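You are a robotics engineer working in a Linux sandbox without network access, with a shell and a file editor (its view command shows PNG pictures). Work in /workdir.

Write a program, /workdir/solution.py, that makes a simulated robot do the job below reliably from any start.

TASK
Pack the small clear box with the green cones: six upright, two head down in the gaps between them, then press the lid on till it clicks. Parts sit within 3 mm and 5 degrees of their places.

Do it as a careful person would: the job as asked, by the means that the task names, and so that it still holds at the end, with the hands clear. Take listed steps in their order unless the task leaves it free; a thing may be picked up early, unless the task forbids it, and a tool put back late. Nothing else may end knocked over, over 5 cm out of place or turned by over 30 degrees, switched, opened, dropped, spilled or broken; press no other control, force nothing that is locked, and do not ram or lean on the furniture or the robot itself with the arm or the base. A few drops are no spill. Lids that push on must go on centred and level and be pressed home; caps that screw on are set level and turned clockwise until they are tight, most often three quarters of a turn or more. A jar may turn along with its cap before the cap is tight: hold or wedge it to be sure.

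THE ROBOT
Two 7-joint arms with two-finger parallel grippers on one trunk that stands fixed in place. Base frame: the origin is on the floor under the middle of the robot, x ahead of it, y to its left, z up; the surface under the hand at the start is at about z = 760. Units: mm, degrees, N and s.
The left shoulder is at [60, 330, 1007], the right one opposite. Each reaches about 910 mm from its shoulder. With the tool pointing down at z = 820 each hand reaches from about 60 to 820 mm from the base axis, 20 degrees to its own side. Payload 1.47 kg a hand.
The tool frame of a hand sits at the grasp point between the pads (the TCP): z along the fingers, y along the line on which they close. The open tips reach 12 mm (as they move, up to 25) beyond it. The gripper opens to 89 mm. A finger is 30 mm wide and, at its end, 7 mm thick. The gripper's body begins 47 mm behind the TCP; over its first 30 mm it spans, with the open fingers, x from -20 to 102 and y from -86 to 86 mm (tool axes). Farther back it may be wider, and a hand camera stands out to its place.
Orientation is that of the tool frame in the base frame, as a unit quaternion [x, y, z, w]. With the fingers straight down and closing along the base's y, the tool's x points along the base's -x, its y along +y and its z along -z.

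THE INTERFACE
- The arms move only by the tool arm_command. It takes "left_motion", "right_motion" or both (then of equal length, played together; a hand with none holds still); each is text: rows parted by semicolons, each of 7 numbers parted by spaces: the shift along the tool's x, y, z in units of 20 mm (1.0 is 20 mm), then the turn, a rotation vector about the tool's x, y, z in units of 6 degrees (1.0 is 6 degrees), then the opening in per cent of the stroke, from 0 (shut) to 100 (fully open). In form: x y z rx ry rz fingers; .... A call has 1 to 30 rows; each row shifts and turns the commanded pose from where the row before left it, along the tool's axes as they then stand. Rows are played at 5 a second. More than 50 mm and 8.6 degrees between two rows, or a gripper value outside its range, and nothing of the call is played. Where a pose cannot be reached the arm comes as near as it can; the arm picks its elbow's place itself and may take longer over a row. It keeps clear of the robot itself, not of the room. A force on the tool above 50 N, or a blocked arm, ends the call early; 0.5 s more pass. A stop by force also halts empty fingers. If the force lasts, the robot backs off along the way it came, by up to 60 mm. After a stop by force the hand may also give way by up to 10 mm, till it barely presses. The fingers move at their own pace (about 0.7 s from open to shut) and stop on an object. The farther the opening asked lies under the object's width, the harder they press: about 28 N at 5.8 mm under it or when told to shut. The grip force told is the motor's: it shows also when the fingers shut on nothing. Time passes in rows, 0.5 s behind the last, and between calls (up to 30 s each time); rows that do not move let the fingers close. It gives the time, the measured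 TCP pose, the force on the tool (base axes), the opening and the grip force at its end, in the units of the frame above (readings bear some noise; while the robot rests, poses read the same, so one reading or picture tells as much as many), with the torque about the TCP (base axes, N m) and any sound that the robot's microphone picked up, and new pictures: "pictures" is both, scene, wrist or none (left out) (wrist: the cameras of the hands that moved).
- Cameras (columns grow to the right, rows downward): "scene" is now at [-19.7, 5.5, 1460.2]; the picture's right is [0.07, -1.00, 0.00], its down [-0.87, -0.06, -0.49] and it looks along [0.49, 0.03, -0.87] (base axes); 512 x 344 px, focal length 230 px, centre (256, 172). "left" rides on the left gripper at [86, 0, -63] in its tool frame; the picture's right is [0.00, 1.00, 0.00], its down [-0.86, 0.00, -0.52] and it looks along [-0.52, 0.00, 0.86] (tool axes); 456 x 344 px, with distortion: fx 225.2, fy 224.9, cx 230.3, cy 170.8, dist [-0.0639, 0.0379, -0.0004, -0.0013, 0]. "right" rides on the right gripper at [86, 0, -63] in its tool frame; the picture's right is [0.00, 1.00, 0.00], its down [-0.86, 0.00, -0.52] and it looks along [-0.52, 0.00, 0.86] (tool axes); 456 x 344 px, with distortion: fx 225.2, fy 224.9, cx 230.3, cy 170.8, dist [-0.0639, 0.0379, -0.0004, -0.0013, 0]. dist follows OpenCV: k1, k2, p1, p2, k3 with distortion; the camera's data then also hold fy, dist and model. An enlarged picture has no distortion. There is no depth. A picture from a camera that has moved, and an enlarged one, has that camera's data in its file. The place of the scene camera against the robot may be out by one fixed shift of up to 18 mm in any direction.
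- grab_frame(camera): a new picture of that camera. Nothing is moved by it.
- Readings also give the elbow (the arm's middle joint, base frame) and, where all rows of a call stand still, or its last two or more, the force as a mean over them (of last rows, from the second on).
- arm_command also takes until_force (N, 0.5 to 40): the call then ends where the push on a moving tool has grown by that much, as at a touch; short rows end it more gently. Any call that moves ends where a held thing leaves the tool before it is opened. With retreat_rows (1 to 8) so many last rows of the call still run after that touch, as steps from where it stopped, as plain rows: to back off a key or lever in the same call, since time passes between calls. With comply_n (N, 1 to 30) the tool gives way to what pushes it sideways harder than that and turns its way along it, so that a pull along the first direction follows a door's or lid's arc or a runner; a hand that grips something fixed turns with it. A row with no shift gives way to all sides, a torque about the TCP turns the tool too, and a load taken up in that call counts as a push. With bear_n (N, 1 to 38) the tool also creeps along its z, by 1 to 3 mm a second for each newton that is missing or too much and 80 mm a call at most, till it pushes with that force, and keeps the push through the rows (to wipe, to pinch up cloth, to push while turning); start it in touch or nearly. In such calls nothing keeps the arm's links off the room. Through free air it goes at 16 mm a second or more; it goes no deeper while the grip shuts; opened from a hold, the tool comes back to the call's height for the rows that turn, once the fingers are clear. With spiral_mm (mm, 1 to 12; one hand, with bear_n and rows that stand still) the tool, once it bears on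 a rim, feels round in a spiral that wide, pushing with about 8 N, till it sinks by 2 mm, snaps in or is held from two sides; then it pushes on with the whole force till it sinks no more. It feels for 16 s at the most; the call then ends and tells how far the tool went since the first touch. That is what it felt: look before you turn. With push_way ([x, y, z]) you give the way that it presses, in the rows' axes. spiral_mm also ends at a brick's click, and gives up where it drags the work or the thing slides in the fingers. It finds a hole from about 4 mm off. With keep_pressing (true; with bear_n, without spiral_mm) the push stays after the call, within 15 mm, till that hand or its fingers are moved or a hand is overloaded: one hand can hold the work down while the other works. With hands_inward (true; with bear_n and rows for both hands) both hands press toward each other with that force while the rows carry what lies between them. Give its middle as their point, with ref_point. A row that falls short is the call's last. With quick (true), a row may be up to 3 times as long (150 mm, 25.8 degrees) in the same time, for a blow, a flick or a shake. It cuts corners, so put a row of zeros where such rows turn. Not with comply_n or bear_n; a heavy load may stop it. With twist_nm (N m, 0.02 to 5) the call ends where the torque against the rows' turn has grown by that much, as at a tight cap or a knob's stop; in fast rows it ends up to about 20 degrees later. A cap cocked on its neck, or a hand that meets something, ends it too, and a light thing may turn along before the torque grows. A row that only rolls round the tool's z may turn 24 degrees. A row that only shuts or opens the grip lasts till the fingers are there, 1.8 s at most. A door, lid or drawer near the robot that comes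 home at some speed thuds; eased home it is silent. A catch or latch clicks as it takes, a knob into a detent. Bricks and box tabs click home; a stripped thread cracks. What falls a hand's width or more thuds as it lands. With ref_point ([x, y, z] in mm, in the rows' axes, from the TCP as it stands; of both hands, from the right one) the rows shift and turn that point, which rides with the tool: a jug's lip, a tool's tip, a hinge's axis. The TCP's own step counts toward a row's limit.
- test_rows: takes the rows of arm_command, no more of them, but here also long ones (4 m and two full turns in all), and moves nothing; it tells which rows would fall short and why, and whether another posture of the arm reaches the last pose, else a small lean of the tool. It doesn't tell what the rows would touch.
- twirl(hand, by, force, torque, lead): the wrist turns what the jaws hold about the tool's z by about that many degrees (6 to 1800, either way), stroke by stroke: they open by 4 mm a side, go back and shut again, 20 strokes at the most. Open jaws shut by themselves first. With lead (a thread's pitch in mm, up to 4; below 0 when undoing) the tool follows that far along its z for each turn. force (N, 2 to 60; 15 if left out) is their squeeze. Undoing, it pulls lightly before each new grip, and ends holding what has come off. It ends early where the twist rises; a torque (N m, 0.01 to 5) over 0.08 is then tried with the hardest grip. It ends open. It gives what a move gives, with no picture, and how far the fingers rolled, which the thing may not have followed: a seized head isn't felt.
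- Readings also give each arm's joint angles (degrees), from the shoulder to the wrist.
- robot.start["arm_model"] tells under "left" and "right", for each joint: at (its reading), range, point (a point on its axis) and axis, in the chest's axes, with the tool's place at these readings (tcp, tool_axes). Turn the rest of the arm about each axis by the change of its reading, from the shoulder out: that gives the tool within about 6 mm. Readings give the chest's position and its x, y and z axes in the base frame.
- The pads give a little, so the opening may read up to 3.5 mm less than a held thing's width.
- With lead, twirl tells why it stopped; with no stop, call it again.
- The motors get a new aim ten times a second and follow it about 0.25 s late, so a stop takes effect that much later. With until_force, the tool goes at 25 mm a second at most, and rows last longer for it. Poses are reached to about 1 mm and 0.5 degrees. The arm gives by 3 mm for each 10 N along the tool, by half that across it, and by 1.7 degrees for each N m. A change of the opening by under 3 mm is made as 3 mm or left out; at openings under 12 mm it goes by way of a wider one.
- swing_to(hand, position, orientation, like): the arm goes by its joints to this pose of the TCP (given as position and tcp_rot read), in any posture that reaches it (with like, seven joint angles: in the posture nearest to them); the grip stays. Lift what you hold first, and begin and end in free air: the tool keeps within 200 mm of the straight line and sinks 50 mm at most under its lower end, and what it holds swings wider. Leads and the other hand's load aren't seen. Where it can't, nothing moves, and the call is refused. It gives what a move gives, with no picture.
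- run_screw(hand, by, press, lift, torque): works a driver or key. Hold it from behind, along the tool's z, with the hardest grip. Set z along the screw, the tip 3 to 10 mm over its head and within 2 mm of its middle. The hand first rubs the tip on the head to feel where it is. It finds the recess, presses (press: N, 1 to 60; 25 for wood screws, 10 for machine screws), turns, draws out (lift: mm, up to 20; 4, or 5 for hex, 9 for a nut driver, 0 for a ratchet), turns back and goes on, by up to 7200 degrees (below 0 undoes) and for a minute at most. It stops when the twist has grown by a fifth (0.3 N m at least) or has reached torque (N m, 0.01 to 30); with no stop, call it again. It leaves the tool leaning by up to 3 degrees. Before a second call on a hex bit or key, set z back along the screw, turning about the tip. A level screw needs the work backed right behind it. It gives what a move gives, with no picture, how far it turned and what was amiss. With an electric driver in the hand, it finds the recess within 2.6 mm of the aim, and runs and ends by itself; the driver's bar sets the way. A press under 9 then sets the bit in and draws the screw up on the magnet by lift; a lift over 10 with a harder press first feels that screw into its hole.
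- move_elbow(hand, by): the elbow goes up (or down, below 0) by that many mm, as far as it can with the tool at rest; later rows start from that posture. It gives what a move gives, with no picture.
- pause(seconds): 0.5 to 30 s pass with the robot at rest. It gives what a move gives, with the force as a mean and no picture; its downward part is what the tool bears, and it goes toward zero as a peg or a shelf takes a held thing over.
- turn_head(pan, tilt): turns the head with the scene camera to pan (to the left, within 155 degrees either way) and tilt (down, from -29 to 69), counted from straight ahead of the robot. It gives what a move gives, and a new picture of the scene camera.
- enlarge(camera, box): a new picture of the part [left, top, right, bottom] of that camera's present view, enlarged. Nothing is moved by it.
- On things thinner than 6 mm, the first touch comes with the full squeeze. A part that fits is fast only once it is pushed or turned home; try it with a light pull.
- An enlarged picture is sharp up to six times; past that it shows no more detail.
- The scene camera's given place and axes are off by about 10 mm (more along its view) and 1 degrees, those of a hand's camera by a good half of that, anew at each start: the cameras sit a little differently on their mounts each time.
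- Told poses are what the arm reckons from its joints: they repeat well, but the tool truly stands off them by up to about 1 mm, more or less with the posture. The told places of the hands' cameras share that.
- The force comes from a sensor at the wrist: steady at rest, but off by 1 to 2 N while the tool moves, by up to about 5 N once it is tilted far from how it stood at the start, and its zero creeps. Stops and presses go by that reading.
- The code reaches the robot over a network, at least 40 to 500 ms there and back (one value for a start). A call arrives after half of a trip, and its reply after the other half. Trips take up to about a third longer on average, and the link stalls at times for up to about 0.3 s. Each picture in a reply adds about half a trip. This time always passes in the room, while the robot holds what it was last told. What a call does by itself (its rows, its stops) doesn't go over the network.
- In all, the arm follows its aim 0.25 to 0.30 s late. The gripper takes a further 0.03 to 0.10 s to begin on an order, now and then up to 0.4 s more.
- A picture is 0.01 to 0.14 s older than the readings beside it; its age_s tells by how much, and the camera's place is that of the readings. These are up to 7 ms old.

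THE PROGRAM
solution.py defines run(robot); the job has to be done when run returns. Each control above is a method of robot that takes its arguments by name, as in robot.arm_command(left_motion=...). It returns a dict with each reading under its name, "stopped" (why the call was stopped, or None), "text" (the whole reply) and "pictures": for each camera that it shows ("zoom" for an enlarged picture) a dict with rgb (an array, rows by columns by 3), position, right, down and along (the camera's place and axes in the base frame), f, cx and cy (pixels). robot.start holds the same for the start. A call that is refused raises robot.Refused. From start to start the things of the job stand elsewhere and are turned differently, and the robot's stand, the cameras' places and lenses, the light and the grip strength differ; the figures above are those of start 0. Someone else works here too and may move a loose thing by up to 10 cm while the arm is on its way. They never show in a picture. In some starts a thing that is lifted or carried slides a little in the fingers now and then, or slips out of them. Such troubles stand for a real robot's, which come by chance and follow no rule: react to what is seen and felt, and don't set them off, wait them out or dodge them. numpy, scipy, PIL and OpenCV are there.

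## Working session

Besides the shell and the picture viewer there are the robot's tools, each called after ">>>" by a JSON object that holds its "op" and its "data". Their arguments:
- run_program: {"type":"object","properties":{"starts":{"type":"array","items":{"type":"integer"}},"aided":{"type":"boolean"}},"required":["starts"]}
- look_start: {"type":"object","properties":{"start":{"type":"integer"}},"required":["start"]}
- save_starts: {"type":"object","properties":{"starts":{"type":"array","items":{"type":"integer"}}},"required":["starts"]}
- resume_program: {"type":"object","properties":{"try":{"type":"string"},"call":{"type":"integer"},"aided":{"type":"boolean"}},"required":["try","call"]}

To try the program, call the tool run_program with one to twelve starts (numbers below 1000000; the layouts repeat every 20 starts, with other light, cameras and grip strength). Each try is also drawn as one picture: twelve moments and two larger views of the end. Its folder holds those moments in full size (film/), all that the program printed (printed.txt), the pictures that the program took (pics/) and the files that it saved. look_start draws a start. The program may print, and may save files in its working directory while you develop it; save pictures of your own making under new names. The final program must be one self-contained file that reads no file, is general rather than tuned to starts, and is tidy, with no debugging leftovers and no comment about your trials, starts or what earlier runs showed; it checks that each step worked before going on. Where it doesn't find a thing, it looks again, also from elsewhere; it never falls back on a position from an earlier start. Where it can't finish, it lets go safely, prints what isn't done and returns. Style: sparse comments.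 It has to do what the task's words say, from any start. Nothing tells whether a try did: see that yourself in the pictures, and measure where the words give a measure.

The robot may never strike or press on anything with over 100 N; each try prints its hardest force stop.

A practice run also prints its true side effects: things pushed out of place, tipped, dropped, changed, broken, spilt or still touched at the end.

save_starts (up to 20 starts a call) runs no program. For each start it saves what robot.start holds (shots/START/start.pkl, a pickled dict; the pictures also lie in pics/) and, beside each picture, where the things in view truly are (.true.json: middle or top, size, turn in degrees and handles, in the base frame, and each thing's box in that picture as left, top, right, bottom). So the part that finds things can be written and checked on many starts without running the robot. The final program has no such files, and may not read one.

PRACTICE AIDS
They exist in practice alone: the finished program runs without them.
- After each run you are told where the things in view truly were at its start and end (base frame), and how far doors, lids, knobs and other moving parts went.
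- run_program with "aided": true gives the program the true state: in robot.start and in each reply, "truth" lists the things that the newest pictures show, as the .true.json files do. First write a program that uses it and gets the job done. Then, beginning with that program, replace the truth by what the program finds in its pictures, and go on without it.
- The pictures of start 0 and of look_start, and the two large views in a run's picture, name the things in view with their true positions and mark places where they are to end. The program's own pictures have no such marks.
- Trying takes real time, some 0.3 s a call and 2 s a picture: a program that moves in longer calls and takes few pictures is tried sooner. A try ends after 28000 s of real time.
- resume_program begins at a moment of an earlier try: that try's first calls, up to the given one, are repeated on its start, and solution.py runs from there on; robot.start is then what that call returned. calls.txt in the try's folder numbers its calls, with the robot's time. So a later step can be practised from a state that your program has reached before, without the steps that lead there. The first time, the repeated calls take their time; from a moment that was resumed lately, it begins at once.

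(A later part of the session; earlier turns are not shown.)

```bash
cd /workdir && cat src/c_arm.py src/d_table.py
```

```text
UPRIGHT_POSTURE = [0.0, -47.0, 0.0, 141.0, 0.0, 88.0, -165.0]


def finger_reach(opening):
    """How far the finger tips stand beyond the TCP."""
    return np.interp(opening, [0, 18, 36, 53, 71, 89], [24.9, 25.3, 24.5, 22.3, 18.5, 12.3])


def hand_shape(narrow, wide):
    """Points on the hand while its opening stays in a range, and the sideways room that each one needs."""
    tip = max(finger_reach(narrow), finger_reach(wide))
    across = np.linspace(-15, 15, 11)
    inner, outer = narrow / 2, wide / 2

    def both(low, high, count):
        ys = np.linspace(low, high, count)
        return np.concatenate([ys, -ys])

    parts = [(grid(across, both(inner, outer + 7, 5), [tip]), 1.0),
             (grid([-15, 15], both(inner, outer + 7, 5), tip - np.arange(3, 28, 3)), 1.0),
             (grid(0.6 * across[::2], both(inner + 7, outer + 13.5, 4), [tip - 7.8]), 1.0),
             (grid([-9, 0, 9], both(inner + 7, outer + 13.5, 3), tip - np.array([11, 14, 18, 22])), 1.5),
             (grid([-19, 0, 19], both(inner + 5, outer + 22, 3), tip - np.array([32, 45])), 6.0),
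             (grid([-20, 0, 20], both(10, outer + 42, 5), [-40, -55]), 8.0),
             (grid([-38, 0, 38], np.linspace(-54, 54, 5), [-60, -90, -120]), 14.0),
             (grid([70, 86, 103], [-14, 0, 14], [-45, -63, -82]), 10.0),
             (np.vstack([ring(60, z, 8) for z in (-160, -210, -260, -300)]), 25.0)]
    return np.vstack([p for p, _ in parts]), np.concatenate([np.full(len(p), room) for p, room in parts])


def finger_shapes(opening):
    tip, inner = finger_reach(opening), opening / 2
    blade = grid([-15, 14.5], [inner, inner + 7.5], [tip, tip - 60])
    knuckle = np.vstack([grid([-9, 9], [inner + 3, inner + 14], [tip - 7.8]),
                         grid([-19, 19], [inner + 3, inner + 22], [tip - 50])])
    return [shape * [1, side, 1] for shape in (blade, knuckle) for side in (1, -1)]


class Arm:
    def __init__(self, robot, side):
        self.robot, self.side = robot, side
        start = robot.start
        model = start['arm_model'][side]
        chest = Frame(start['chest position'], np.transpose(start['chest axes']))
        self.model_joints = np.array(model['at'], float)
        self.model_tool = chest * Frame(model['tcp'], np.transpose(model['tool_axes']))
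        self.limits = np.array(model['range'], float)
        self.joint_points = chest.out(model['point'])
        self.joint_axes = np.array([unit(chest.axes @ axis) for axis in model['axis']])
        self.sign = 1 if side == 'left' else -1
        self.parking = np.array([300.0, 380.0 * self.sign, 1050.0, 20.0 * self.sign, 0.0, 0.0])
        self.aim = np.zeros(6)
        self.read(start)
        self.aim, self.parked_joints = self.pose.copy(), self.joints
        self.opening = STROKE
        self.spread = 0.0                       # during a grip, the opening from before it
        self.load = self.load_shell = None      # the held thing in the tool frame, and its shape
        self.load_width, self.load_sure = 0.0, False
        self.drift = np.array([-0.4, 0.0])      # how far ahead and to the left of their aim its cones end
        self.heard = ''
        self.eye = Eye(robot, side)
        self.mount = self.frame.inverse() * self.eye.whole.told
        self.calibrated = False

    def read(self, reply):
        axes = Rotation.from_quat(reply[self.side + '_tcp_rot']).as_matrix()
        self.pose = pose_of(Frame(reply[self.side + '_position'], axes), self.aim[3])
        self.joints = np.array(reply[self.side + '_joint angles'], float)
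        self.force = np.array(reply[self.side + '_contact_force'], float)
        self.width = reply[self.side + '_gripper_width']
        self.squeeze = reply[self.side + '_grip_force']

    @property
    def frame(self):
        return Frame.of_hand(self.pose)

    def grips(self):
        return self.width > 3 and self.squeeze > 2.5

    def look(self, points):
        """A picture of the points, with the fingers masked; its hand is the tool frame at that moment."""
        view = self.eye.look(points, self.frame * self.mount)
        view.hand = view.told * self.mount.inverse()
        return view.without([view.hand.out(shape) for shape in finger_shapes(self.width)])

    def yaws(self, yaw, period=360.0):
        """The yaws equal to the given one, up to the period, that the wrist may be able to take."""
        return self.sign * np.arange((self.sign * yaw + 70) % period - 70, 345, period)

    def forward(self, joints):
        count = len(joints)
        axes, shift = np.tile(np.eye(3), (count, 1, 1)), np.zeros((count, 3))
        points, ways = [], []
        for k, (point, way) in enumerate(zip(self.joint_points, self.joint_axes)):
            points.append(axes @ point + shift)
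            ways.append(axes @ way)
            turn = Rotation.from_rotvec(np.outer(joints[:, k] - self.model_joints[k], way), degrees=True)
            axes = axes @ turn.as_matrix()
            shift = points[-1] - axes @ point
        tcp = axes @ self.model_tool.origin + shift
        jacobian = np.stack([np.hstack([np.cross(w, tcp - p) / 250, w]) for p, w in zip(points, ways)], -1)
        return tcp, axes @ self.model_tool.axes, jacobian

    def strain(self, poses):
        """How awkward each pose is for the arm: 0 at ease, infinite out of reach."""
        poses = np.atleast_2d(poses)
        joints = np.tile(self.parked_joints, (len(poses), 1))
        for share in np.minimum(np.arange(1, 37) / 26, 1):
            goal = self.parking + share * (poses - self.parking)
            tcp, axes, jacobian = self.forward(joints)
            turn = Rotation.from_matrix(attitude(goal) @ axes.transpose(0, 2, 1)).as_rotvec()
            miss = np.hstack([(goal[:, :3] - tcp) / 250, turn])
            pull = np.radians(self.parked_joints - joints) * [0.1, 0.03, 0.1, 0, 0.03, 0, 0]
            across = jacobian.transpose(0, 2, 1)
            rest = miss[..., None] - jacobian @ pull[..., None]
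            change = pull + (across @ np.linalg.solve(jacobian @ across + 0.002 * np.eye(6), rest))[..., 0]
            joints = np.clip(joints + np.clip(np.degrees(change), -20, 20), *self.limits.T)
        spare = np.minimum(joints - self.limits[:, 0], self.limits[:, 1] - joints)
        cost = np.sum((np.maximum(30 - spare, 0) / [12, 12, 12, 25, 12, 12, 12]) ** 2, 1)
        cost += (np.maximum(60 - joints[:, 3], 0) / 12) ** 2 + (np.maximum(20 - joints[:, 5], 0) / 30) ** 2
        return np.where((np.linalg.norm(miss, axis=1) < 0.008) & (joints[:, 3] > 32), cost, np.inf)

    def rows(self, way):
        rows, last = [], self.aim
        for pose in way:
            axes = attitude(last)
            turn = Rotation.from_matrix(axes.T @ attitude(pose)).as_rotvec(degrees=True)
            rows.append([*((pose[:3] - last[:3]) @ axes / 20), *(turn / 6), 100 * self.opening / STROKE])
            last = pose
        return {self.side + '_motion': '; '.join(' '.join(f'{x:.5f}' for x in row) for row in rows)}

    def subdivide(self, path, step, turn):
        way, last = [], self.aim
        for pose in path:
            change = pose - last
            count = int(np.ceil(max(np.linalg.norm(change[:3]) / step, np.linalg.norm(change[3:]) / turn, 0.1)))
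            way += [last + change * (k + 1) / count for k in range(count)]
            last = pose
        return way

    def reaches(self, *paths):
        poses = [path[k] for path in paths for k in np.unique(np.linspace(0, len(path) - 1, 5).round().astype(int))]
        try:
            return 'fall short' not in self.robot.test_rows(**self.rows(self.subdivide(poses, 500, 100)))['text']
        except self.robot.Refused:
            return False

    def move(self, path, step=45.0, touch=None, rest=0, bearing=False):
        """Moves through the poses; returns True where it was ended by a touch of the given force."""
        way = self.subdivide(path, step, 8.0)
        way += [way[-1]] * rest
        options = {'until_force': touch} if touch else {}
        while way:
            part, way = way[:30], way[30:]
            reply = self.robot.arm_command(**self.rows(part), **options)
            first, self.aim = self.aim, part[-1].copy()
            self.read(reply)
            self.heard += ' ' + str(reply.get('heard') or '')
            why = reply['stopped'] or ''
            if self.load is not None and ('left the tool' in why or not self.grips()):
                self.aim = self.pose.copy()
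                raise Trouble('the held thing left the fingers')
            if 'as much as was asked' in why:
                line = np.vstack([np.linspace(a, b, 40) for a, b in zip([first] + part, part)])
                self.aim = line[np.argmin(np.linalg.norm(line - self.pose, axis=1))]
                return True
            if why or 'out of reach' in reply['text']:
                self.aim = self.pose.copy()
                if 'left the tool' not in why:
                    raise Trouble(f'the {self.side} arm did not get through: {why or "out of reach"}')
                way = self.subdivide(part[np.argmin(np.linalg.norm(part - self.pose, axis=1)):], step, 8.0) + way
        if not bearing:
            far = np.linalg.norm(self.pose[:3] - self.aim[:3]) > 3
            self.aim += (self.pose - self.aim) * (1.0 if far else 0.2)
        return False

    def unwind(self):
        """Takes the parking pose with the elbow over the shoulder, from where the arm reaches best."""
        turn = Rotation.from_matrix(attitude(self.parking)).as_quat()
        self.aim = self.parking.copy()
        try:
            self.read(self.robot.swing_to(hand=self.side, position=self.parking[:3].tolist(),
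                                          orientation=turn.tolist(), like=UPRIGHT_POSTURE))
        except self.robot.Refused:
            pass
        self.aim, self.parked_joints = self.pose.copy(), self.joints

    def set_opening(self, opening):
        self.opening = min(opening, STROKE)
        self.move([self.aim], rest=1, bearing=True)

    def lower(self, goal, touch=3.0, last=12.0, step=2.0):
        """Goes straight down, taking the arm's play out on the way; returns True on a touch."""
        if self.aim[2] - goal[2] > last + 4:
            if self.move([raised(goal, last)], step=5, touch=touch):
                return True
            goal = goal + 0.7 * (self.aim - self.pose) * [1, 1, 1, 0, 0, 0]
        return self.move([goal], step=step, touch=touch)


class Table:
    """What is known to stand on the table, and how much room that leaves the hands."""

    def __init__(self):
        self.box = None     # level frame on the table under the box: x along it, y towards the leaflet
        self.lid = None     # origin in the middle of its open side
        self.loose = []     # cones that are not in their places
        self.packed = {}    # place in the box -> cone
        self.leaflet_gap = LEAFLET_GAP

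    def cones(self):
        return self.loose + list(self.packed.values())

    def beyond(self, point, half):
        """How far a point lies outside a rectangle round the box's middle."""
        return np.max(np.abs(self.box.into(point)[..., :2]) - half, -1)

    def in_box(self, cone):
        return self.beyond(cone_middle(cone), BOX_HALF) < 5

    def at_jig(self, cone):
        return self.beyond(cone_middle(cone), JIG_HALF) < 16

    def move_box(self, box):
        shift = box * self.box.inverse()
        self.packed = {place: shift * cone for place, cone in self.packed.items()}
        self.loose = [shift * cone if self.in_box(cone) else cone for cone in self.loose]
        self.box = box

    def remove(self, cone):
        self.loose = [other for other in self.loose if apart(other, cone) > 5]
        self.packed = {place: other for place, other in self.packed.items() if apart(other, cone) > 5}

    def model(self, place):
        """A cone as it is to stand in a place of the box."""
        foot = self.box.out([*place, FLOOR])
        return standing_cone(foot) if place in SLOTS else inverted_cone(foot)

    def leaflet(self):
        foot, top = self.leaflet_gap, self.leaflet_gap + LEAFLET_HEIGHT / LEAFLET_RISE
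        return [self.box.out(np.vstack([grid([u, u + 110], [foot], [0]), grid([u, u + 110], [top], [LEAFLET_HEIGHT])]))
                for u in range(-220, 220, 110)]

    def jig(self, margin=0.0):
        """The space of the jig with its box."""
        base, top = np.add(JIG_HALF, margin), np.add(BOX_HALF, margin)
        return self.box.out(np.vstack([rounded(base, 1, 0), rounded(base, 1, JIG_TOP), rounded(top, 5, 52 + margin)]))

    def in_range(self, point):
        u, v, _ = self.box.into(point)
        return abs(u) < 340 and -330 < v < self.leaflet_gap + (0 if abs(u) < 220 else 90)

    def ground(self, points, room):
        """How high the table, the jig, the box or the leaflet reach within each point's room."""
        leaflet = np.clip((self.box.into(points)[..., 1] + room - self.leaflet_gap) * LEAFLET_RISE, 0, LEAFLET_HEIGHT)
        wall = self.beyond(points, BOX_HALF)
        box = np.where(wall > room, JIG_TOP, np.where(wall > -room - 2.5, RIM, FLOOR))
        return self.box.origin[2] + np.maximum(leaflet, box * (self.beyond(points, JIG_HALF) < room + 1))

    def sunk(self, points, radii):
        """How deep balls round the points reach into the ground and into the known cones."""
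        depth = self.ground(points, 0.0) + radii - points[..., 2]
        for cone in self.cones():
            local = cone.into(points)
            inside = cone_radius(local[..., 2]) - np.linalg.norm(local[..., :2], axis=-1)
            depth = np.maximum(depth, radii + np.minimum(inside, 20 - np.abs(local[..., 2] - 20)))
        return depth

    def heights(self, points, room, skip):
        """How high the things reach that lie within each point's room."""
        top = self.ground(points, room)
        if self.lid is not None and self.lid is not skip:
            at_lid = np.max(np.abs(self.lid.into(points)[:, :2]) - LID_HALF, 1) < room + 2
            top[at_lid] = np.maximum(top[at_lid], self.lid.out(LID_SHELL)[:, 2].max())
        for cone in self.cones():
            if skip is not None and np.linalg.norm(cone.origin - skip.origin) < 5:
                continue
            doubt = 0.0 if self.in_box(cone) else 3.0
            near = np.flatnonzero(np.linalg.norm((points - cone_middle(cone))[:, :2], axis=1) < room + 35)
            for station in np.linspace(0, CONE_LENGTH, 11):
                centre, radius = cone.out([0, 0, station]), cone_radius(station)
                off = np.linalg.norm((points[near] - centre)[:, :2], axis=1) - room[near] - doubt
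                bulge = np.sqrt(np.maximum(radius ** 2 - np.maximum(off, 0) ** 2, 0) * max(1 - cone.z[2] ** 2, 0))
                top[near] = np.maximum(top[near], np.where(off < radius, centre[2] + bulge, 0))
        return top

    def headroom(self, poses, shape, skip=None, wider=0.0, floor=0.0):
        """For each pose, by how much the hand clears the things and the given height over the table."""
        poses = np.atleast_2d(poses)
        points, room = shape
        world = points @ attitude(poses).transpose(0, 2, 1) + poses[:, None, :3]
        top = self.heights(world.reshape(-1, 3), np.tile(room + wider, len(poses)), skip)
        return (world[..., 2] - np.maximum(top, self.box.origin[2] + floor).reshape(len(poses), -1)).min(1)

    def aloft(self, poses, shape):
        """The poses, raised as far as needed to travel over everything."""
        poses = np.array(poses, float, ndmin=2)
        poses[:, 2] += np.maximum(7 - self.headroom(poses, shape, wider=10.0, floor=CONE_LENGTH + 3), 0)
        return poses

    def route(self, start, goal, shape):
        change = goal - start
        count = int(max(np.linalg.norm(change[:3]) / 20, np.linalg.norm(change[3:]) / 7.5)) + 2
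        way = self.aloft(np.linspace(start, goal, count), shape)
        crest = np.argmax(way[:, 2] - np.linspace(start[2], goal[2], count))
        way[:crest + 1, 2] = np.maximum(way[:crest + 1, 2], np.linspace(way[0, 2], way[crest, 2], crest + 1))
        way[crest:, 2] = np.maximum(way[crest:, 2], np.linspace(way[crest, 2], way[-1, 2], count - crest))
        return list(way) + [goal]

    def free_spot(self):
        """A place on the cloth in front of the box with nothing near, in the box's frame."""
        spots = grid(np.arange(-90, 130, 10), np.arange(-140, -85, 10), [0])
        others = [cone_middle(cone) for cone in self.cones()] + [self.box.origin]
        others += [] if self.lid is None else list(self.lid.out(LID_SHELL))
        room = np.linalg.norm((self.box.out(spots)[:, None] - np.array(others))[..., :2], axis=2).min(1)
        return spots[np.argmin(0.1 * np.linalg.norm(spots - [0, -110, 0], axis=1) - np.minimum(room, 70))]


def with_load(shape, points):
    return np.vstack([shape[0], points]), np.concatenate([shape[1], np.zeros(len(points))])


def lean_in_hand(held):
    """The angle from the fingers' direction to a held thing's z, in the sense of the hand's tilt."""
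    return np.degrees(np.arctan2(-held.z[0], held.z[2]))


def grip_width(held):
    points = held.out(CONE_SKIN)
    return 2 * np.abs(points[(np.abs(points[:, 0]) < 15) & (points[:, 2] < finger_reach(15)), 1]).max()


class Grasp:
    """One way to take a thing: the arm, its pose, the openings, and how the thing then sits in the hand."""

    def __init__(self, arm, pick, thing, width, slack, cost):
        self.arm, self.pick, self.width, self.opening, self.cost = arm, pick, width, width + slack, cost
        self.held = Frame.of_hand(pick).inverse() * thing
        self.put = self.hover = None

    def follow(self, thing, turn):
        """Moves the pick along with a thing that was seen a little beside where it was thought to be."""
        self.pick = pose_at(thing.origin, self.held.origin, self.pick[3] + turn, self.pick[4])


UPRIGHT, LYING, HEAD_DOWN, ANYHOW = 180.0, 90.0 - TAPER, 0.0, None
SWING = 0.8     # how far ahead a cone lands that slanted fingers let go head down


class Goal:
    """Where a cone is to go, in the box's frame, and its axis' angle from straight down there."""

    def __init__(self, table, spot, lean, place=None):
        self.table, self.spot, self.lean, self.place = table, np.array(spot, float), lean, place
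        self.station = {UPRIGHT: 0.0, HEAD_DOWN: CONE_LENGTH}.get(lean, CONE_LENGTH / 2)
        self.fall = {UPRIGHT: 2.5, HEAD_DOWN: 24.0}.get(lean, 8.0)

    @classmethod
    def in_box(cls, table, place):
        """Upright cones go a little close together, so that they guide those head down."""
        lean, spread = (UPRIGHT, 0.975) if place in SLOTS else (HEAD_DOWN, 1.0)
        return cls(table, [spread * place[0], spread * place[1], FLOOR], lean, place)

    def tilt_for(self, held):
        if self.lean is ANYHOW:
            return 0.0
        return min((wrap(side * self.lean - lean_in_hand(held)) for side in (1, -1)), key=abs)

    def pose_for(self, held, yaw):
        spot = self.table.box.out(self.spot)
        pose = pose_at(spot, held.out([0, 0, self.station]), yaw, self.tilt_for(held))
        return raised(pose, spot[2] - (Frame.of_hand(pose) * held).out(CONE_SHELL)[:, 2].min())


def cone_holds(table, arm, cone, goal):
    """Yaw, tilt, the point of the cone that the finger tips reach, its offsets along their edge, and a cost."""
    offsets = sorted(np.arange(-10, 11.0), key=abs)
    across = arm.yaws(table.box.yaw, 30) if abs(cone.z[2]) > 0.97 else arm.yaws(azimuth(cone.z), 180)
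    if stands(cone) and goal.lean == UPRIGHT:
        for tilt, station in [(0, 33.0)] + [(tilt, 30.5) for tilt in (0, 10, -10, 18, -18, 27, -27)]:
            x = np.clip(0.6 * tilt, -8, 8)
            point = cone.out([0, 0, station + (15 - abs(x)) * np.sin(np.radians(abs(tilt)))])
            for yaw in arm.yaws(table.box.yaw, 15):
                yield yaw, tilt, point, [x] if tilt else [0, 5, -5, 9, -9], (tilt / 14) ** 2 + 0.3 * (station - 30.5)
    elif goal.lean is ANYHOW:
        lengthwise = arm.yaws(azimuth(cone.z) + 90, 180) if abs(cone.z[2]) < 0.35 else []
        ways = [(yaw, station, station / 20) for yaw in across for station in (6, 15, 24, 31, 37)]
        for yaw, station, cost in ways + [(yaw, 20, 2.0) for yaw in lengthwise]:
            for tilt in (0, 18, -18, 35, -35):
                for depth in (4.0, 1.0):
                    point = cone.out([0, 0, station]) + attitude([0, 0, 0, yaw, tilt, 0])[:, 2] * depth
                    yield yaw, tilt, point, [0, 5, -5, 10, -10], cost + (tilt / 25) ** 2 + 3 / depth
    else:
        for yaw in across:
            for tilt in range(-60, 61, 5):
                along = cone.z @ attitude([0, 0, 0, yaw, tilt, 0])[:, 2]
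                if abs(along) > 0.4:
                    yield yaw, tilt, cone.out([0, 0, 6.0 if along > 0 else 24.0]), offsets, (tilt / 40) ** 2


def cone_grasps(table, arm, cone, goal):
    """Ways to take the cone that leave the hand room and let it be turned as the goal asks."""
    grasps = []
    for yaw, tilt, point, offsets, cost in cone_holds(table, arm, cone, goal):
        picks = np.array([pose_at(point, [x, 0, finger_reach(15)], yaw, tilt) for x in offsets])
        held = Frame.of_hand(picks[0]).inverse() * cone
        if abs(goal.tilt_for(held)) > 62:
            continue
        widest = grip_width(held)
        for slack, wider, extra in ((13.0, 4.0, 0.0), (9.0, 2.0, 1.5), (4.5, 0.0, 3.0)):
            clear = np.flatnonzero(table.headroom(picks, hand_shape(widest, widest + slack), cone, wider) > 1.5)
            if len(clear):
                pick = picks[clear[0]]
                width = grip_width(Frame.of_hand(pick).inverse() * cone)
                if width < widest + slack - 3:
                    grasps.append(Grasp(arm, pick, cone, width, widest + slack - width, cost + extra + clear[0] / 10))
                break
    return grasps


def cone_puts(table, yaws, held, width, goal, skip=None):
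    """Poses in which the held cone can be let go at the goal, and their costs."""
    poses = np.array([goal.pose_for(held, yaw) for yaw in yaws])
    shape = hand_shape(width, width + 5)
    fall = np.maximum(0.5 - table.headroom(poses, shape, skip), 0)
    safe_fall = np.maximum(0.5 - table.headroom(poses, shape, skip, wider=1.0), 0)
    poses[:, 2] += np.where(safe_fall <= goal.fall, safe_fall, fall)
    cost = 0.35 * safe_fall + 2.0 * (safe_fall > goal.fall) + (poses[:, 4] / 40) ** 2
    if goal.lean == UPRIGHT:
        cost += 0.5 * fall + (wrap(poses[:, 3] - table.box.yaw, 90) / 40) ** 2
    return poses[fall <= goal.fall], cost[fall <= goal.fall]


def effort(arm, poses, rise):
    """The arm's strain at the poses and at the given height over them."""
    if not len(poses):
        return np.zeros(0)
    return np.maximum(*np.split(arm.strain(np.vstack([poses, raised(poses, rise)])), 2))


def turning(a, b):
    return (np.abs(a[..., 3] - b[..., 3]) + np.abs(a[..., 4] - b[..., 4])) / 120


def cone_plans(table, arm, cone, goal):
    grasps = cone_grasps(table, arm, cone, goal)
    for grasp, strain in zip(grasps, effort(arm, np.array([grasp.pick for grasp in grasps]), 45)):
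        grasp.cost += strain
    puts, plans = {}, []
    for grasp in sorted(grasps, key=lambda grasp: grasp.cost):
        kind = tuple(np.round([*cone_middle(grasp.held) / 2, lean_in_hand(grasp.held) / 3]))
        if not np.isfinite(grasp.cost) or (kind not in puts and len(puts) > 15 and plans):
            continue
        if kind not in puts:
            poses, cost = cone_puts(table, arm.yaws(table.box.yaw, 15), grasp.held, grasp.width, goal, skip=cone)
            puts[kind] = poses, cost + effort(arm, poses, 50)
        poses, cost = puts[kind]
        if np.isfinite(cost).any():
            cost = cost + turning(poses, grasp.pick)
            grasp.put = poses[np.argmin(cost)]
            grasp.cost += cost.min()
            plans.append(grasp)
    return plans


def lid_pose(held, seat, yaw):
    """The hand pose, near the given yaw, that sets the held lid level and square on the seat."""
    poses = [pose_of(seat.moved(0, UP * turn) * held.inverse(), yaw) for turn in (0, 180)]
    return min(poses, key=lambda pose: abs(pose[3] - yaw))


def lid_plans(table, arm, seat):
    lid, plans = table.lid, []
    for turn, width, slack, cost in ((0, 53.0, 22.0, 0.0), (0, 53.0, 11.0, 3.0), (90, 76.0, 12.8, 4.0)):
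        shape = hand_shape(width - 8, width + slack)
        for yaw in arm.yaws(lid.yaw + turn, 180):
            slope = wrap(180 - lean_in_hand(Frame.of_hand(np.array([0, 0, 0, yaw, 0, 0])).inverse() * lid))
            for tilt in (0, 12, -12, 20, -20, 28, -28, 36, -36, 44, -44):
                x = np.clip(0.5 * tilt, -7, 7)
                height = 7.5 + (15 - abs(x)) * np.sin(np.radians(abs(tilt)))
                pick = pose_at(lid.out([0, 0, height]), [x, 0, finger_reach(width - 4)], yaw, tilt - slope)
                lift = max(1.5 - table.headroom(pick, shape, skip=lid)[0], 0)
                for spin in (0, 180, -180) if lift < 4 else ():
                    grasp = Grasp(arm, raised(pick, lift), lid, width, slack, cost + lift + (tilt / 16) ** 2)
                    grasp.put = lid_pose(grasp.held, seat, yaw + spin)
                    if table.headroom(grasp.put, hand_shape(width, width + 12), skip=lid)[0] > -8:
                        plans.append(grasp)
    picks, puts = (np.array([getattr(plan, name) for plan in plans]).reshape(-1, 6) for name in ('pick', 'put'))
    for plan, cost in zip(plans, effort(arm, picks, 50) + effort(arm, puts, 50) + turning(picks, puts)):
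        plan.cost += cost
    return [plan for plan in plans if np.isfinite(plan.cost)]


def viewpoints(table, arm, target):
    """Poses from which the hand camera sees a point, the direction of each view, and the strain."""
    poses = []
    for yaw in arm.yaws(table.box.yaw, 30):
        for tilt in (-35, -25, -15, -5, 5, 15, 30):
            for lean, distance in ((25, 140), (25, 200), (12, 165)):
                sight = np.array([-np.sin(np.radians(lean)), 0, np.cos(np.radians(lean))])
                poses.append(pose_at(target, arm.mount.origin + distance * sight, yaw, tilt))
    poses = np.array(poses)
    sights = target - poses[:, :3] - attitude(poses) @ arm.mount.origin
    strain = arm.strain(poses)
    good = (table.headroom(poses, hand_shape(0, STROKE), wider=12.0, floor=58.0) > 5) & (strain < 4)
    return poses[good], sights[good] / np.linalg.norm(sights[good], axis=1, keepdims=True), strain[good]
```

```bash
cd /workdir && sed -n 1,330p src/e_job.py
```

```text
class Job:
    def __init__(self, robot):
        self.robot = robot
        self.arms = [Arm(robot, 'left'), Arm(robot, 'right')]
        self.eye = Eye(robot, 'scene')
        self.head = self.eye.whole.told
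        self.scene_rim = None
        self.table = Table()
        self.active = None
        self.tried = []
        self.corrections = 0
        self.lid_trace = None   # where the lid was last known to be
        self.prepared = self.in_order = self.lid_on = self.lid_shut = False

    # Moving about

    def shape(self, arm):
        shape = hand_shape(min(arm.width, arm.opening), max(arm.width, arm.opening))
        if arm.load is None:
            return shape
        points = arm.load.out(arm.load_shell)
        return with_load(shape, points if arm.load_sure else np.vstack([points, points + UP * 25]))

    def route(self, arm, goal):
        return self.table.route(arm.aim, goal, self.shape(arm))

    def travel(self, arm, goal):
        arm.move(self.route(arm, goal), step=45 if arm.load is None else 30, rest=1)

    def park(self):
        if self.active is not None:
            self.travel(self.active, self.active.parking)
            self.active.unwind()
            self.active = None

    def use(self, arm):
        if arm is not self.active:
            self.park()
            self.active = arm
        if not arm.calibrated:
            self.calibrate(arm)

    def choose(self, plans_for, rise):
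        """The easiest plan that an arm really can follow, or None; the arm at work is preferred."""
        first, second = sorted(self.arms, key=lambda arm: (arm is not self.active, not arm.calibrated))
        plans = sorted(plans_for(first), key=self.price)
        for plan in plans[:12]:
            if self.price(plan) < 14 and self.check_plan(plan, rise):
                return plan
        plans = sorted(plans + plans_for(second), key=self.price)
        return next((plan for plan in plans[:30] if self.check_plan(plan, rise)), None)

    def check_plan(self, plan, rise):
        arm, table = plan.arm, self.table
        self.use(arm)
        shape = hand_shape(plan.width, plan.opening)
        plan.hover, above = table.aloft([raised(plan.pick, rise), raised(plan.put, 50)], shape)
        there, across = table.route(arm.aim, plan.hover, shape), table.route(plan.hover, above, shape)
        return arm.reaches(there, [plan.pick], across, [plan.put])

    def price(self, plan):
        again = sum(side == plan.arm.side and np.linalg.norm(plan.pick - pick) < 25 for side, pick in self.tried)
        return plan.cost + turning(plan.pick, plan.arm.aim) + 4 * (plan.arm is not self.active) + 2 * again

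    # Looking

    def turn_head(self, pan, tilt):
        self.head = told_camera(self.robot.turn_head(pan=pan, tilt=tilt)['pictures']['scene'])

    def find_box(self):
        for pan, tilt in ((None, None), (0, 55), (-25, 50), (25, 50), (0, 68), (0, 40)):
            if pan is not None:
                self.turn_head(pan, tilt)
            whole = View(self.robot.grab_frame(camera='scene')['pictures']['scene'])
            for spot in jig_spots(whole):
                view = self.eye.look(spot + grid([-100, 100], [-100, 100], [0, RIM]), self.head)
                box, agreement, self.scene_rim = find_rim(view, Frame.level(spot, 0), 40, 50, range(0, 180, 5))
                if agreement > 0.65 and in_jig(view, box):
                    self.table.box = Frame.level(box.origin, wrap(box.yaw + 80, 180) - 80)
                    return
        raise Trouble('the box was not found')

    def measure_leaflet(self, margin):
        box = self.table.box
        view = self.eye.look(box.out(grid([-130, 130], [40, 180], [0])), self.head)
        self.table.leaflet_gap = leaflet_gap(view, box) - margin

    def calibrate(self, arm):
        """Finds how the hand camera sits on its mount, and where the box is, from several views of the rim."""
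        table = self.table
        poses, sights, strain = viewpoints(table, arm, table.box.out(UP * RIM))
        cost = strain + turning(poses, arm.aim) + 3.0 * (np.abs(arm.sign * poses[:, 3] - 90) > 125)
        outlines, places, arm.eye.error = [], [], np.zeros(6)
        for _ in range(14):
            if len(outlines) == 6 or not np.isfinite(cost).any():
                break
            novelty = [np.linalg.norm((poses - place) / [60, 60, 40, 70, 25, 1], axis=1) for place in places]
            best = np.argmin(cost - (1.5 * np.min(novelty, 0) if places else poses[:, 2] / 30 - 8 * sights[:, 2]))
            cost[best] = np.inf
            pose = poses[best].copy()
            if not arm.reaches(self.route(arm, pose)):
                continue
            self.travel(arm, pose)
            radius, depth = (20, 8) if outlines else (58, 32)
            view = arm.look(table.box.out(grid([-40 - radius, 40 + radius], [-28 - radius, 28 + radius], [RIM])))
            _, agreement, outline = find_rim(view, table.box, radius, depth, (-6, -3, 0, 3, 6))
            if agreement > 0.7:
                outlines.append(outline)
                places.append(pose)
                level = Frame.level([*table.box.origin[:2], TABLE], table.box.yaw)
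                box, arm.eye.error, agreements = calibrate(outlines, level, [20, 20, 0.7, 5], [6, 0.6])
                poses[:, :3] += box.origin - table.box.origin
                table.move_box(box)
        if len(outlines) < 4 or np.median(agreements) < 0.5:
            raise Trouble(f'the {arm.side} camera did not see the box well enough')
        arm.calibrated = True

    def views_of(self, arm, point, half, count=1):
        """Pictures of what lies round a point: the first from above, the others from far-apart sides."""
        poses, sights, strain = viewpoints(self.table, arm, point)
        slants = np.degrees(np.arccos(-sights[:, 2]))
        taken = []
        for _ in range(min(len(poses), 8 + 4 * count)):
            if taken:
                cost = (slants / 30) ** 4 - 12 * np.min([np.linalg.norm(sights - old, axis=1) for old in taken], 0)
            else:
                cost = (slants / 12) ** 2 + (poses[:, 2] - TABLE) / 80
            best = np.argmin(cost + strain + 2 * turning(poses, arm.aim))
            strain[best] = np.inf
            if arm.reaches(self.route(arm, poses[best])):
                self.travel(arm, poses[best])
                taken.append(sights[best])
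                yield arm.look(self.table.box.moved(point - self.table.box.origin).out(
                    grid([-half[0], half[0]], [-half[1], half[1]], [-20, 18])))
                if len(taken) == count:
                    return

    def look_into_box(self, arm):
        view = next(self.views_of(arm, self.table.box.out(UP * RIM), (56, 44)), None)
        if view is None:
            raise Trouble('no view into the box is in reach')
        return view

    def note(self, view):
        """Takes over the things that a view shows on the cloth, and forgets those missing from it."""
        table = self.table
        view = view.without(table.leaflet() + [table.jig()], 2.0)
        level = table.box.origin[2]
        cones = [cone for cone, _ in find_cones(view, level) if table.in_range(cone_middle(cone))]
        cones = [cone for cone in cones if not table.at_jig(cone)]
        hidden = [old for old in table.loose if table.at_jig(old) or view.shows(old.out(CONE_SHELL)).mean() < 0.9]
        table.loose = cones + [old for old in hidden if all(apart(old, new) > 14 for new in cones)]
        if table.lid is None or not self.lid_at_box():
            lids = [(good, lid) for lid, good in find_lids(view, level) if table.in_range(lid.origin) and good > 0.6]
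            if lids:
                table.lid = max(lids, key=lambda item: item[0])[1]
            elif table.lid is not None and view.shows(table.lid.out(LID_SHELL)).mean() > 0.9:
                table.lid = None

    def lid_at_box(self):
        """Whether the lid rests on the jig or on the box, not flat on the cloth."""
        lid = self.table.lid
        return lid is not None and lid.origin[2] > self.table.box.origin[2] + 3

    def survey(self):
        """Looks over the table with the hands out of the way."""
        self.park()
        table = self.table
        table.loose = [cone for cone in table.loose if table.at_jig(cone)]
        for us in ([-330, -60], [-135, 135], [60, 330]):
            for vs in ([-310, -80], [-150, 100]):
                self.note(self.eye.look(table.box.out(grid(us, vs, [0, CONE_LENGTH])), self.head))

    def missing(self):
        return len(self.table.cones()) < len(SLOTS + GAPS) or self.table.lid is None

    def sweep(self):
        """Looks with the hand cameras for what the head's camera did not find."""
        for u, v in ((-120, 0), (120, 0), (-110, -140), (0, -130), (130, -140), (250, -20), (0, -240), (-230, -80)):
            if not self.missing():
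                return
            arm = self.arms[u > 200]
            self.use(arm)
            for view in self.views_of(arm, self.table.box.out([u, v, 20]), (95, 95)):
                self.note(view)

    def locate_box(self, view, reach=3.5):
        box, agreement = fit([rim_outline(view)], sliding(self.table.box), [2, 2, 0.5, 2], reach)
        if agreement > 0.55:
            self.table.move_box(box)
        return agreement > 0.55

    def inspect(self, arm, thoroughly=False):
        """Finds which places in the box hold a cone, and any cone that lies astray in or at the jig."""
        table = self.table
        view = self.look_into_box(arm)
        if not (self.locate_box(view) or self.locate_box(view, 7.0) or thoroughly):
            raise Trouble('the rim of the box was not seen')
        expected, table.packed = len(table.packed), {}
        table.loose = [cone for cone in table.loose if not table.in_box(cone)]
        for place in GAPS + SLOTS:
            others = [table.model(other) for other in SLOTS if other != place] + list(table.packed.values())
            cone, agreement = cone_at(view, table.model(place), others)
            if agreement > 0.52:
                table.packed[place] = cone
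        if len(table.packed) < len(SLOTS + GAPS):
            lost = len(table.packed) < expected or (thoroughly and len(table.cones()) < len(SLOTS + GAPS))
            if lost or len(unexplained(view, table.cones(), table.jig())):
                self.find_strays(arm)
        self.report('inspect')
        for place in SLOTS:
            hemmed_in = any(gap in table.packed and abs(gap[0] - place[0]) < PITCH for gap in GAPS)
            if place in table.packed and not hemmed_in and self.offset(place) > (2.1 if self.corrections < 4 else 2.7):
                self.corrections += 1
                table.loose.append(table.packed.pop(place))

    def offset(self, place):
        return apart(self.table.packed[place], self.table.model(place))

    def find_strays(self, arm):
        table = self.table
        table.loose = [cone for cone in table.loose if not table.at_jig(cone)]
        views = list(self.views_of(arm, table.box.out(UP * 30), (85, 72), count=4))
        for place, cone in list(table.packed.items()):
            skin = cone.out(CONE_SKIN)
            head = skin[skin[:, 2] > table.box.origin[2] + RIM]
            if any(view.shows(head).all() and view.share(view.faint_green(), head) < 0.6 for view in views):
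                del table.packed[place]
        self.note(views[0])
        for _ in range(max(len(SLOTS + GAPS) - len(table.cones()), 1)):
            cone = (find_misplaced(views[0], table.cones(), table.box)
                    or find_stray(views, table.cones(), table.jig(22.0), table.leaflet(), table.sunk))
            self.report('stray', cone)
            if cone is None:
                return
            if cone.z[2] > 0.99:
                cone = standing_cone(cone.origin)
            table.loose = [other for other in table.loose if apart(other, cone) > 12]
            place = min(SLOTS + GAPS, key=lambda place: apart(cone, table.model(place)))
            if apart(cone, table.model(place)) < 2.5 and angle_between(cone.z, table.model(place).z) < 6:
                table.packed[place] = cone
            else:
                table.loose.append(cone)

    def find_lid(self, arm):
        """Looks round the place where the lid was last, for a lid that lies askew or on the box."""
        table, trace = self.table, self.lid_trace
        guess = Frame.level([*trace.origin[:2], TABLE + 22], trace.yaw)
        views = list(self.views_of(arm, guess.origin + UP * 10, (85, 85), count=3))
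        lid, agreement = find_lid_near(views, guess, table.box) if views else (None, 0)
        self.report('lidsearch', lid, agreement)
        if agreement > 0.5:
            table.lid = lid

    def look_at_load(self, arm, *more):
        points = (arm.frame * arm.load).out(arm.load_shell)
        return arm.look(np.vstack([points + shift for shift in grid([-9, 9], [-9, 9], [-9, 9])] + list(more)))

    def check_load(self, arm, view):
        """Measures how the held thing sits in the fingers; returns whether it was seen."""
        if arm.load_shell is CONE_SHELL:
            if 5 < arm.width < min(arm.load_width - 0.45, 16):
                slid = (arm.load_width - arm.width) / (2 * np.tan(np.radians(TAPER)))
                arm.load, arm.load_width = arm.load.moved(-slid * arm.load.z), arm.width
            clear = view.without([cone.out(CONE_SHELL) for cone in self.table.packed.values()], 1.0)
            outlines, doubt = cone_outlines(clear), np.array([0.8, 0.4, 0.6, 1.0, 1.5, 1.0])
            pivot = UP * np.clip((BASE_RADIUS - arm.width / 2) / np.tan(np.radians(TAPER)), 0, 32)
        else:
            across = np.abs(arm.load.axes[1]).round()
            squash = 1 - across * (1 - min(arm.width / (across @ [75.0, 52.4, 1.0]), 1))
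            outlines, doubt, pivot = lid_outlines(view, squash), np.array([1.5, 0.6, 1.0, 1.0, 2.0, 1.5]), UP * 10
        place = floating(view.hand * arm.load, pivot, view.hand)
        seen, agreement = fit(outlines, place, doubt, 3.0)
        for reach in (3.0, 8.0) if agreement < 0.9 else ():
            slid, better = fit(outlines, place, doubt * [2.5, 1, 3, 3, 4, 2], reach)
            if better > max(agreement + 0.08, 0.7):
                seen, agreement = slid, better
        self.report('load', view.hand.inverse() * seen, agreement)
        if agreement > 0.6:
            arm.load, arm.load_sure = view.hand.inverse() * seen, True
        return agreement > 0.6

    # Handling

    def grip(self, grasp, thing, shell, opening):
        arm = grasp.arm
        self.tried.append((arm.side, grasp.pick))
        arm.move([raised(grasp.pick, arm.aim[2] - grasp.pick[2])])
        if arm.lower(grasp.pick):
            if arm.pose[2] > grasp.pick[2] + 2.5:
                raise Trouble('the fingers met something on their way down')
            arm.move([raised(arm.aim, 1.2)])
        arm.spread = arm.opening
        arm.set_opening(opening)
        if not arm.grips():
            raise Trouble('the fingers closed on nothing')
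        arm.load, arm.load_shell, arm.load_width = arm.frame.inverse() * thing, shell, arm.width
        arm.load_sure = False

    def lift(self, grasp):
        arm = grasp.arm
        arm.spread = 0.0
        arm.move([raised(arm.aim, grasp.hover[2] - arm.aim[2])], step=15, rest=1)
        return self.check_load(arm, self.look_at_load(arm))

    def let_go(self, arm, opening):
        thing, arm.load = arm.frame * arm.load, None
        arm.set_opening(opening)
        arm.move([raised(arm.aim, 45)], step=12)
        return thing

    def take_cone(self, grasp, cone, goal):
        """Lifts the cone; gives False where a close look has called for another plan."""
        table, arm = self.table, grasp.arm
        arm.opening = grasp.opening
        self.travel(arm, grasp.hover)
        if not table.at_jig(cone):
            self.note(arm.look(cone_middle(cone) + grid([-55, 55], [-55, 55], [-20, 20])))
            seen = min(table.loose, key=lambda other: apart(other, cone), default=cone)
            if seen is cone or apart(seen, cone) > 30:
                self.tried.append((arm.side, grasp.pick))
                raise Trouble('a cone was not seen where it was expected')
            if angle_between(seen.z, cone.z) > 8 or apart(seen, cone) > 8:
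                return False
            grasp.follow(seen, 0 if stands(seen) else wrap(azimuth(seen.z) - azimuth(cone.z)))
            cone = seen
            if table.headroom(grasp.pick, hand_shape(grasp.width, grasp.opening), skip=cone)[0] < 0.5:
                self.tried.append((arm.side, grasp.pick))
                return False
        self.grip(grasp, cone, CONE_SHELL, 0.0)
```

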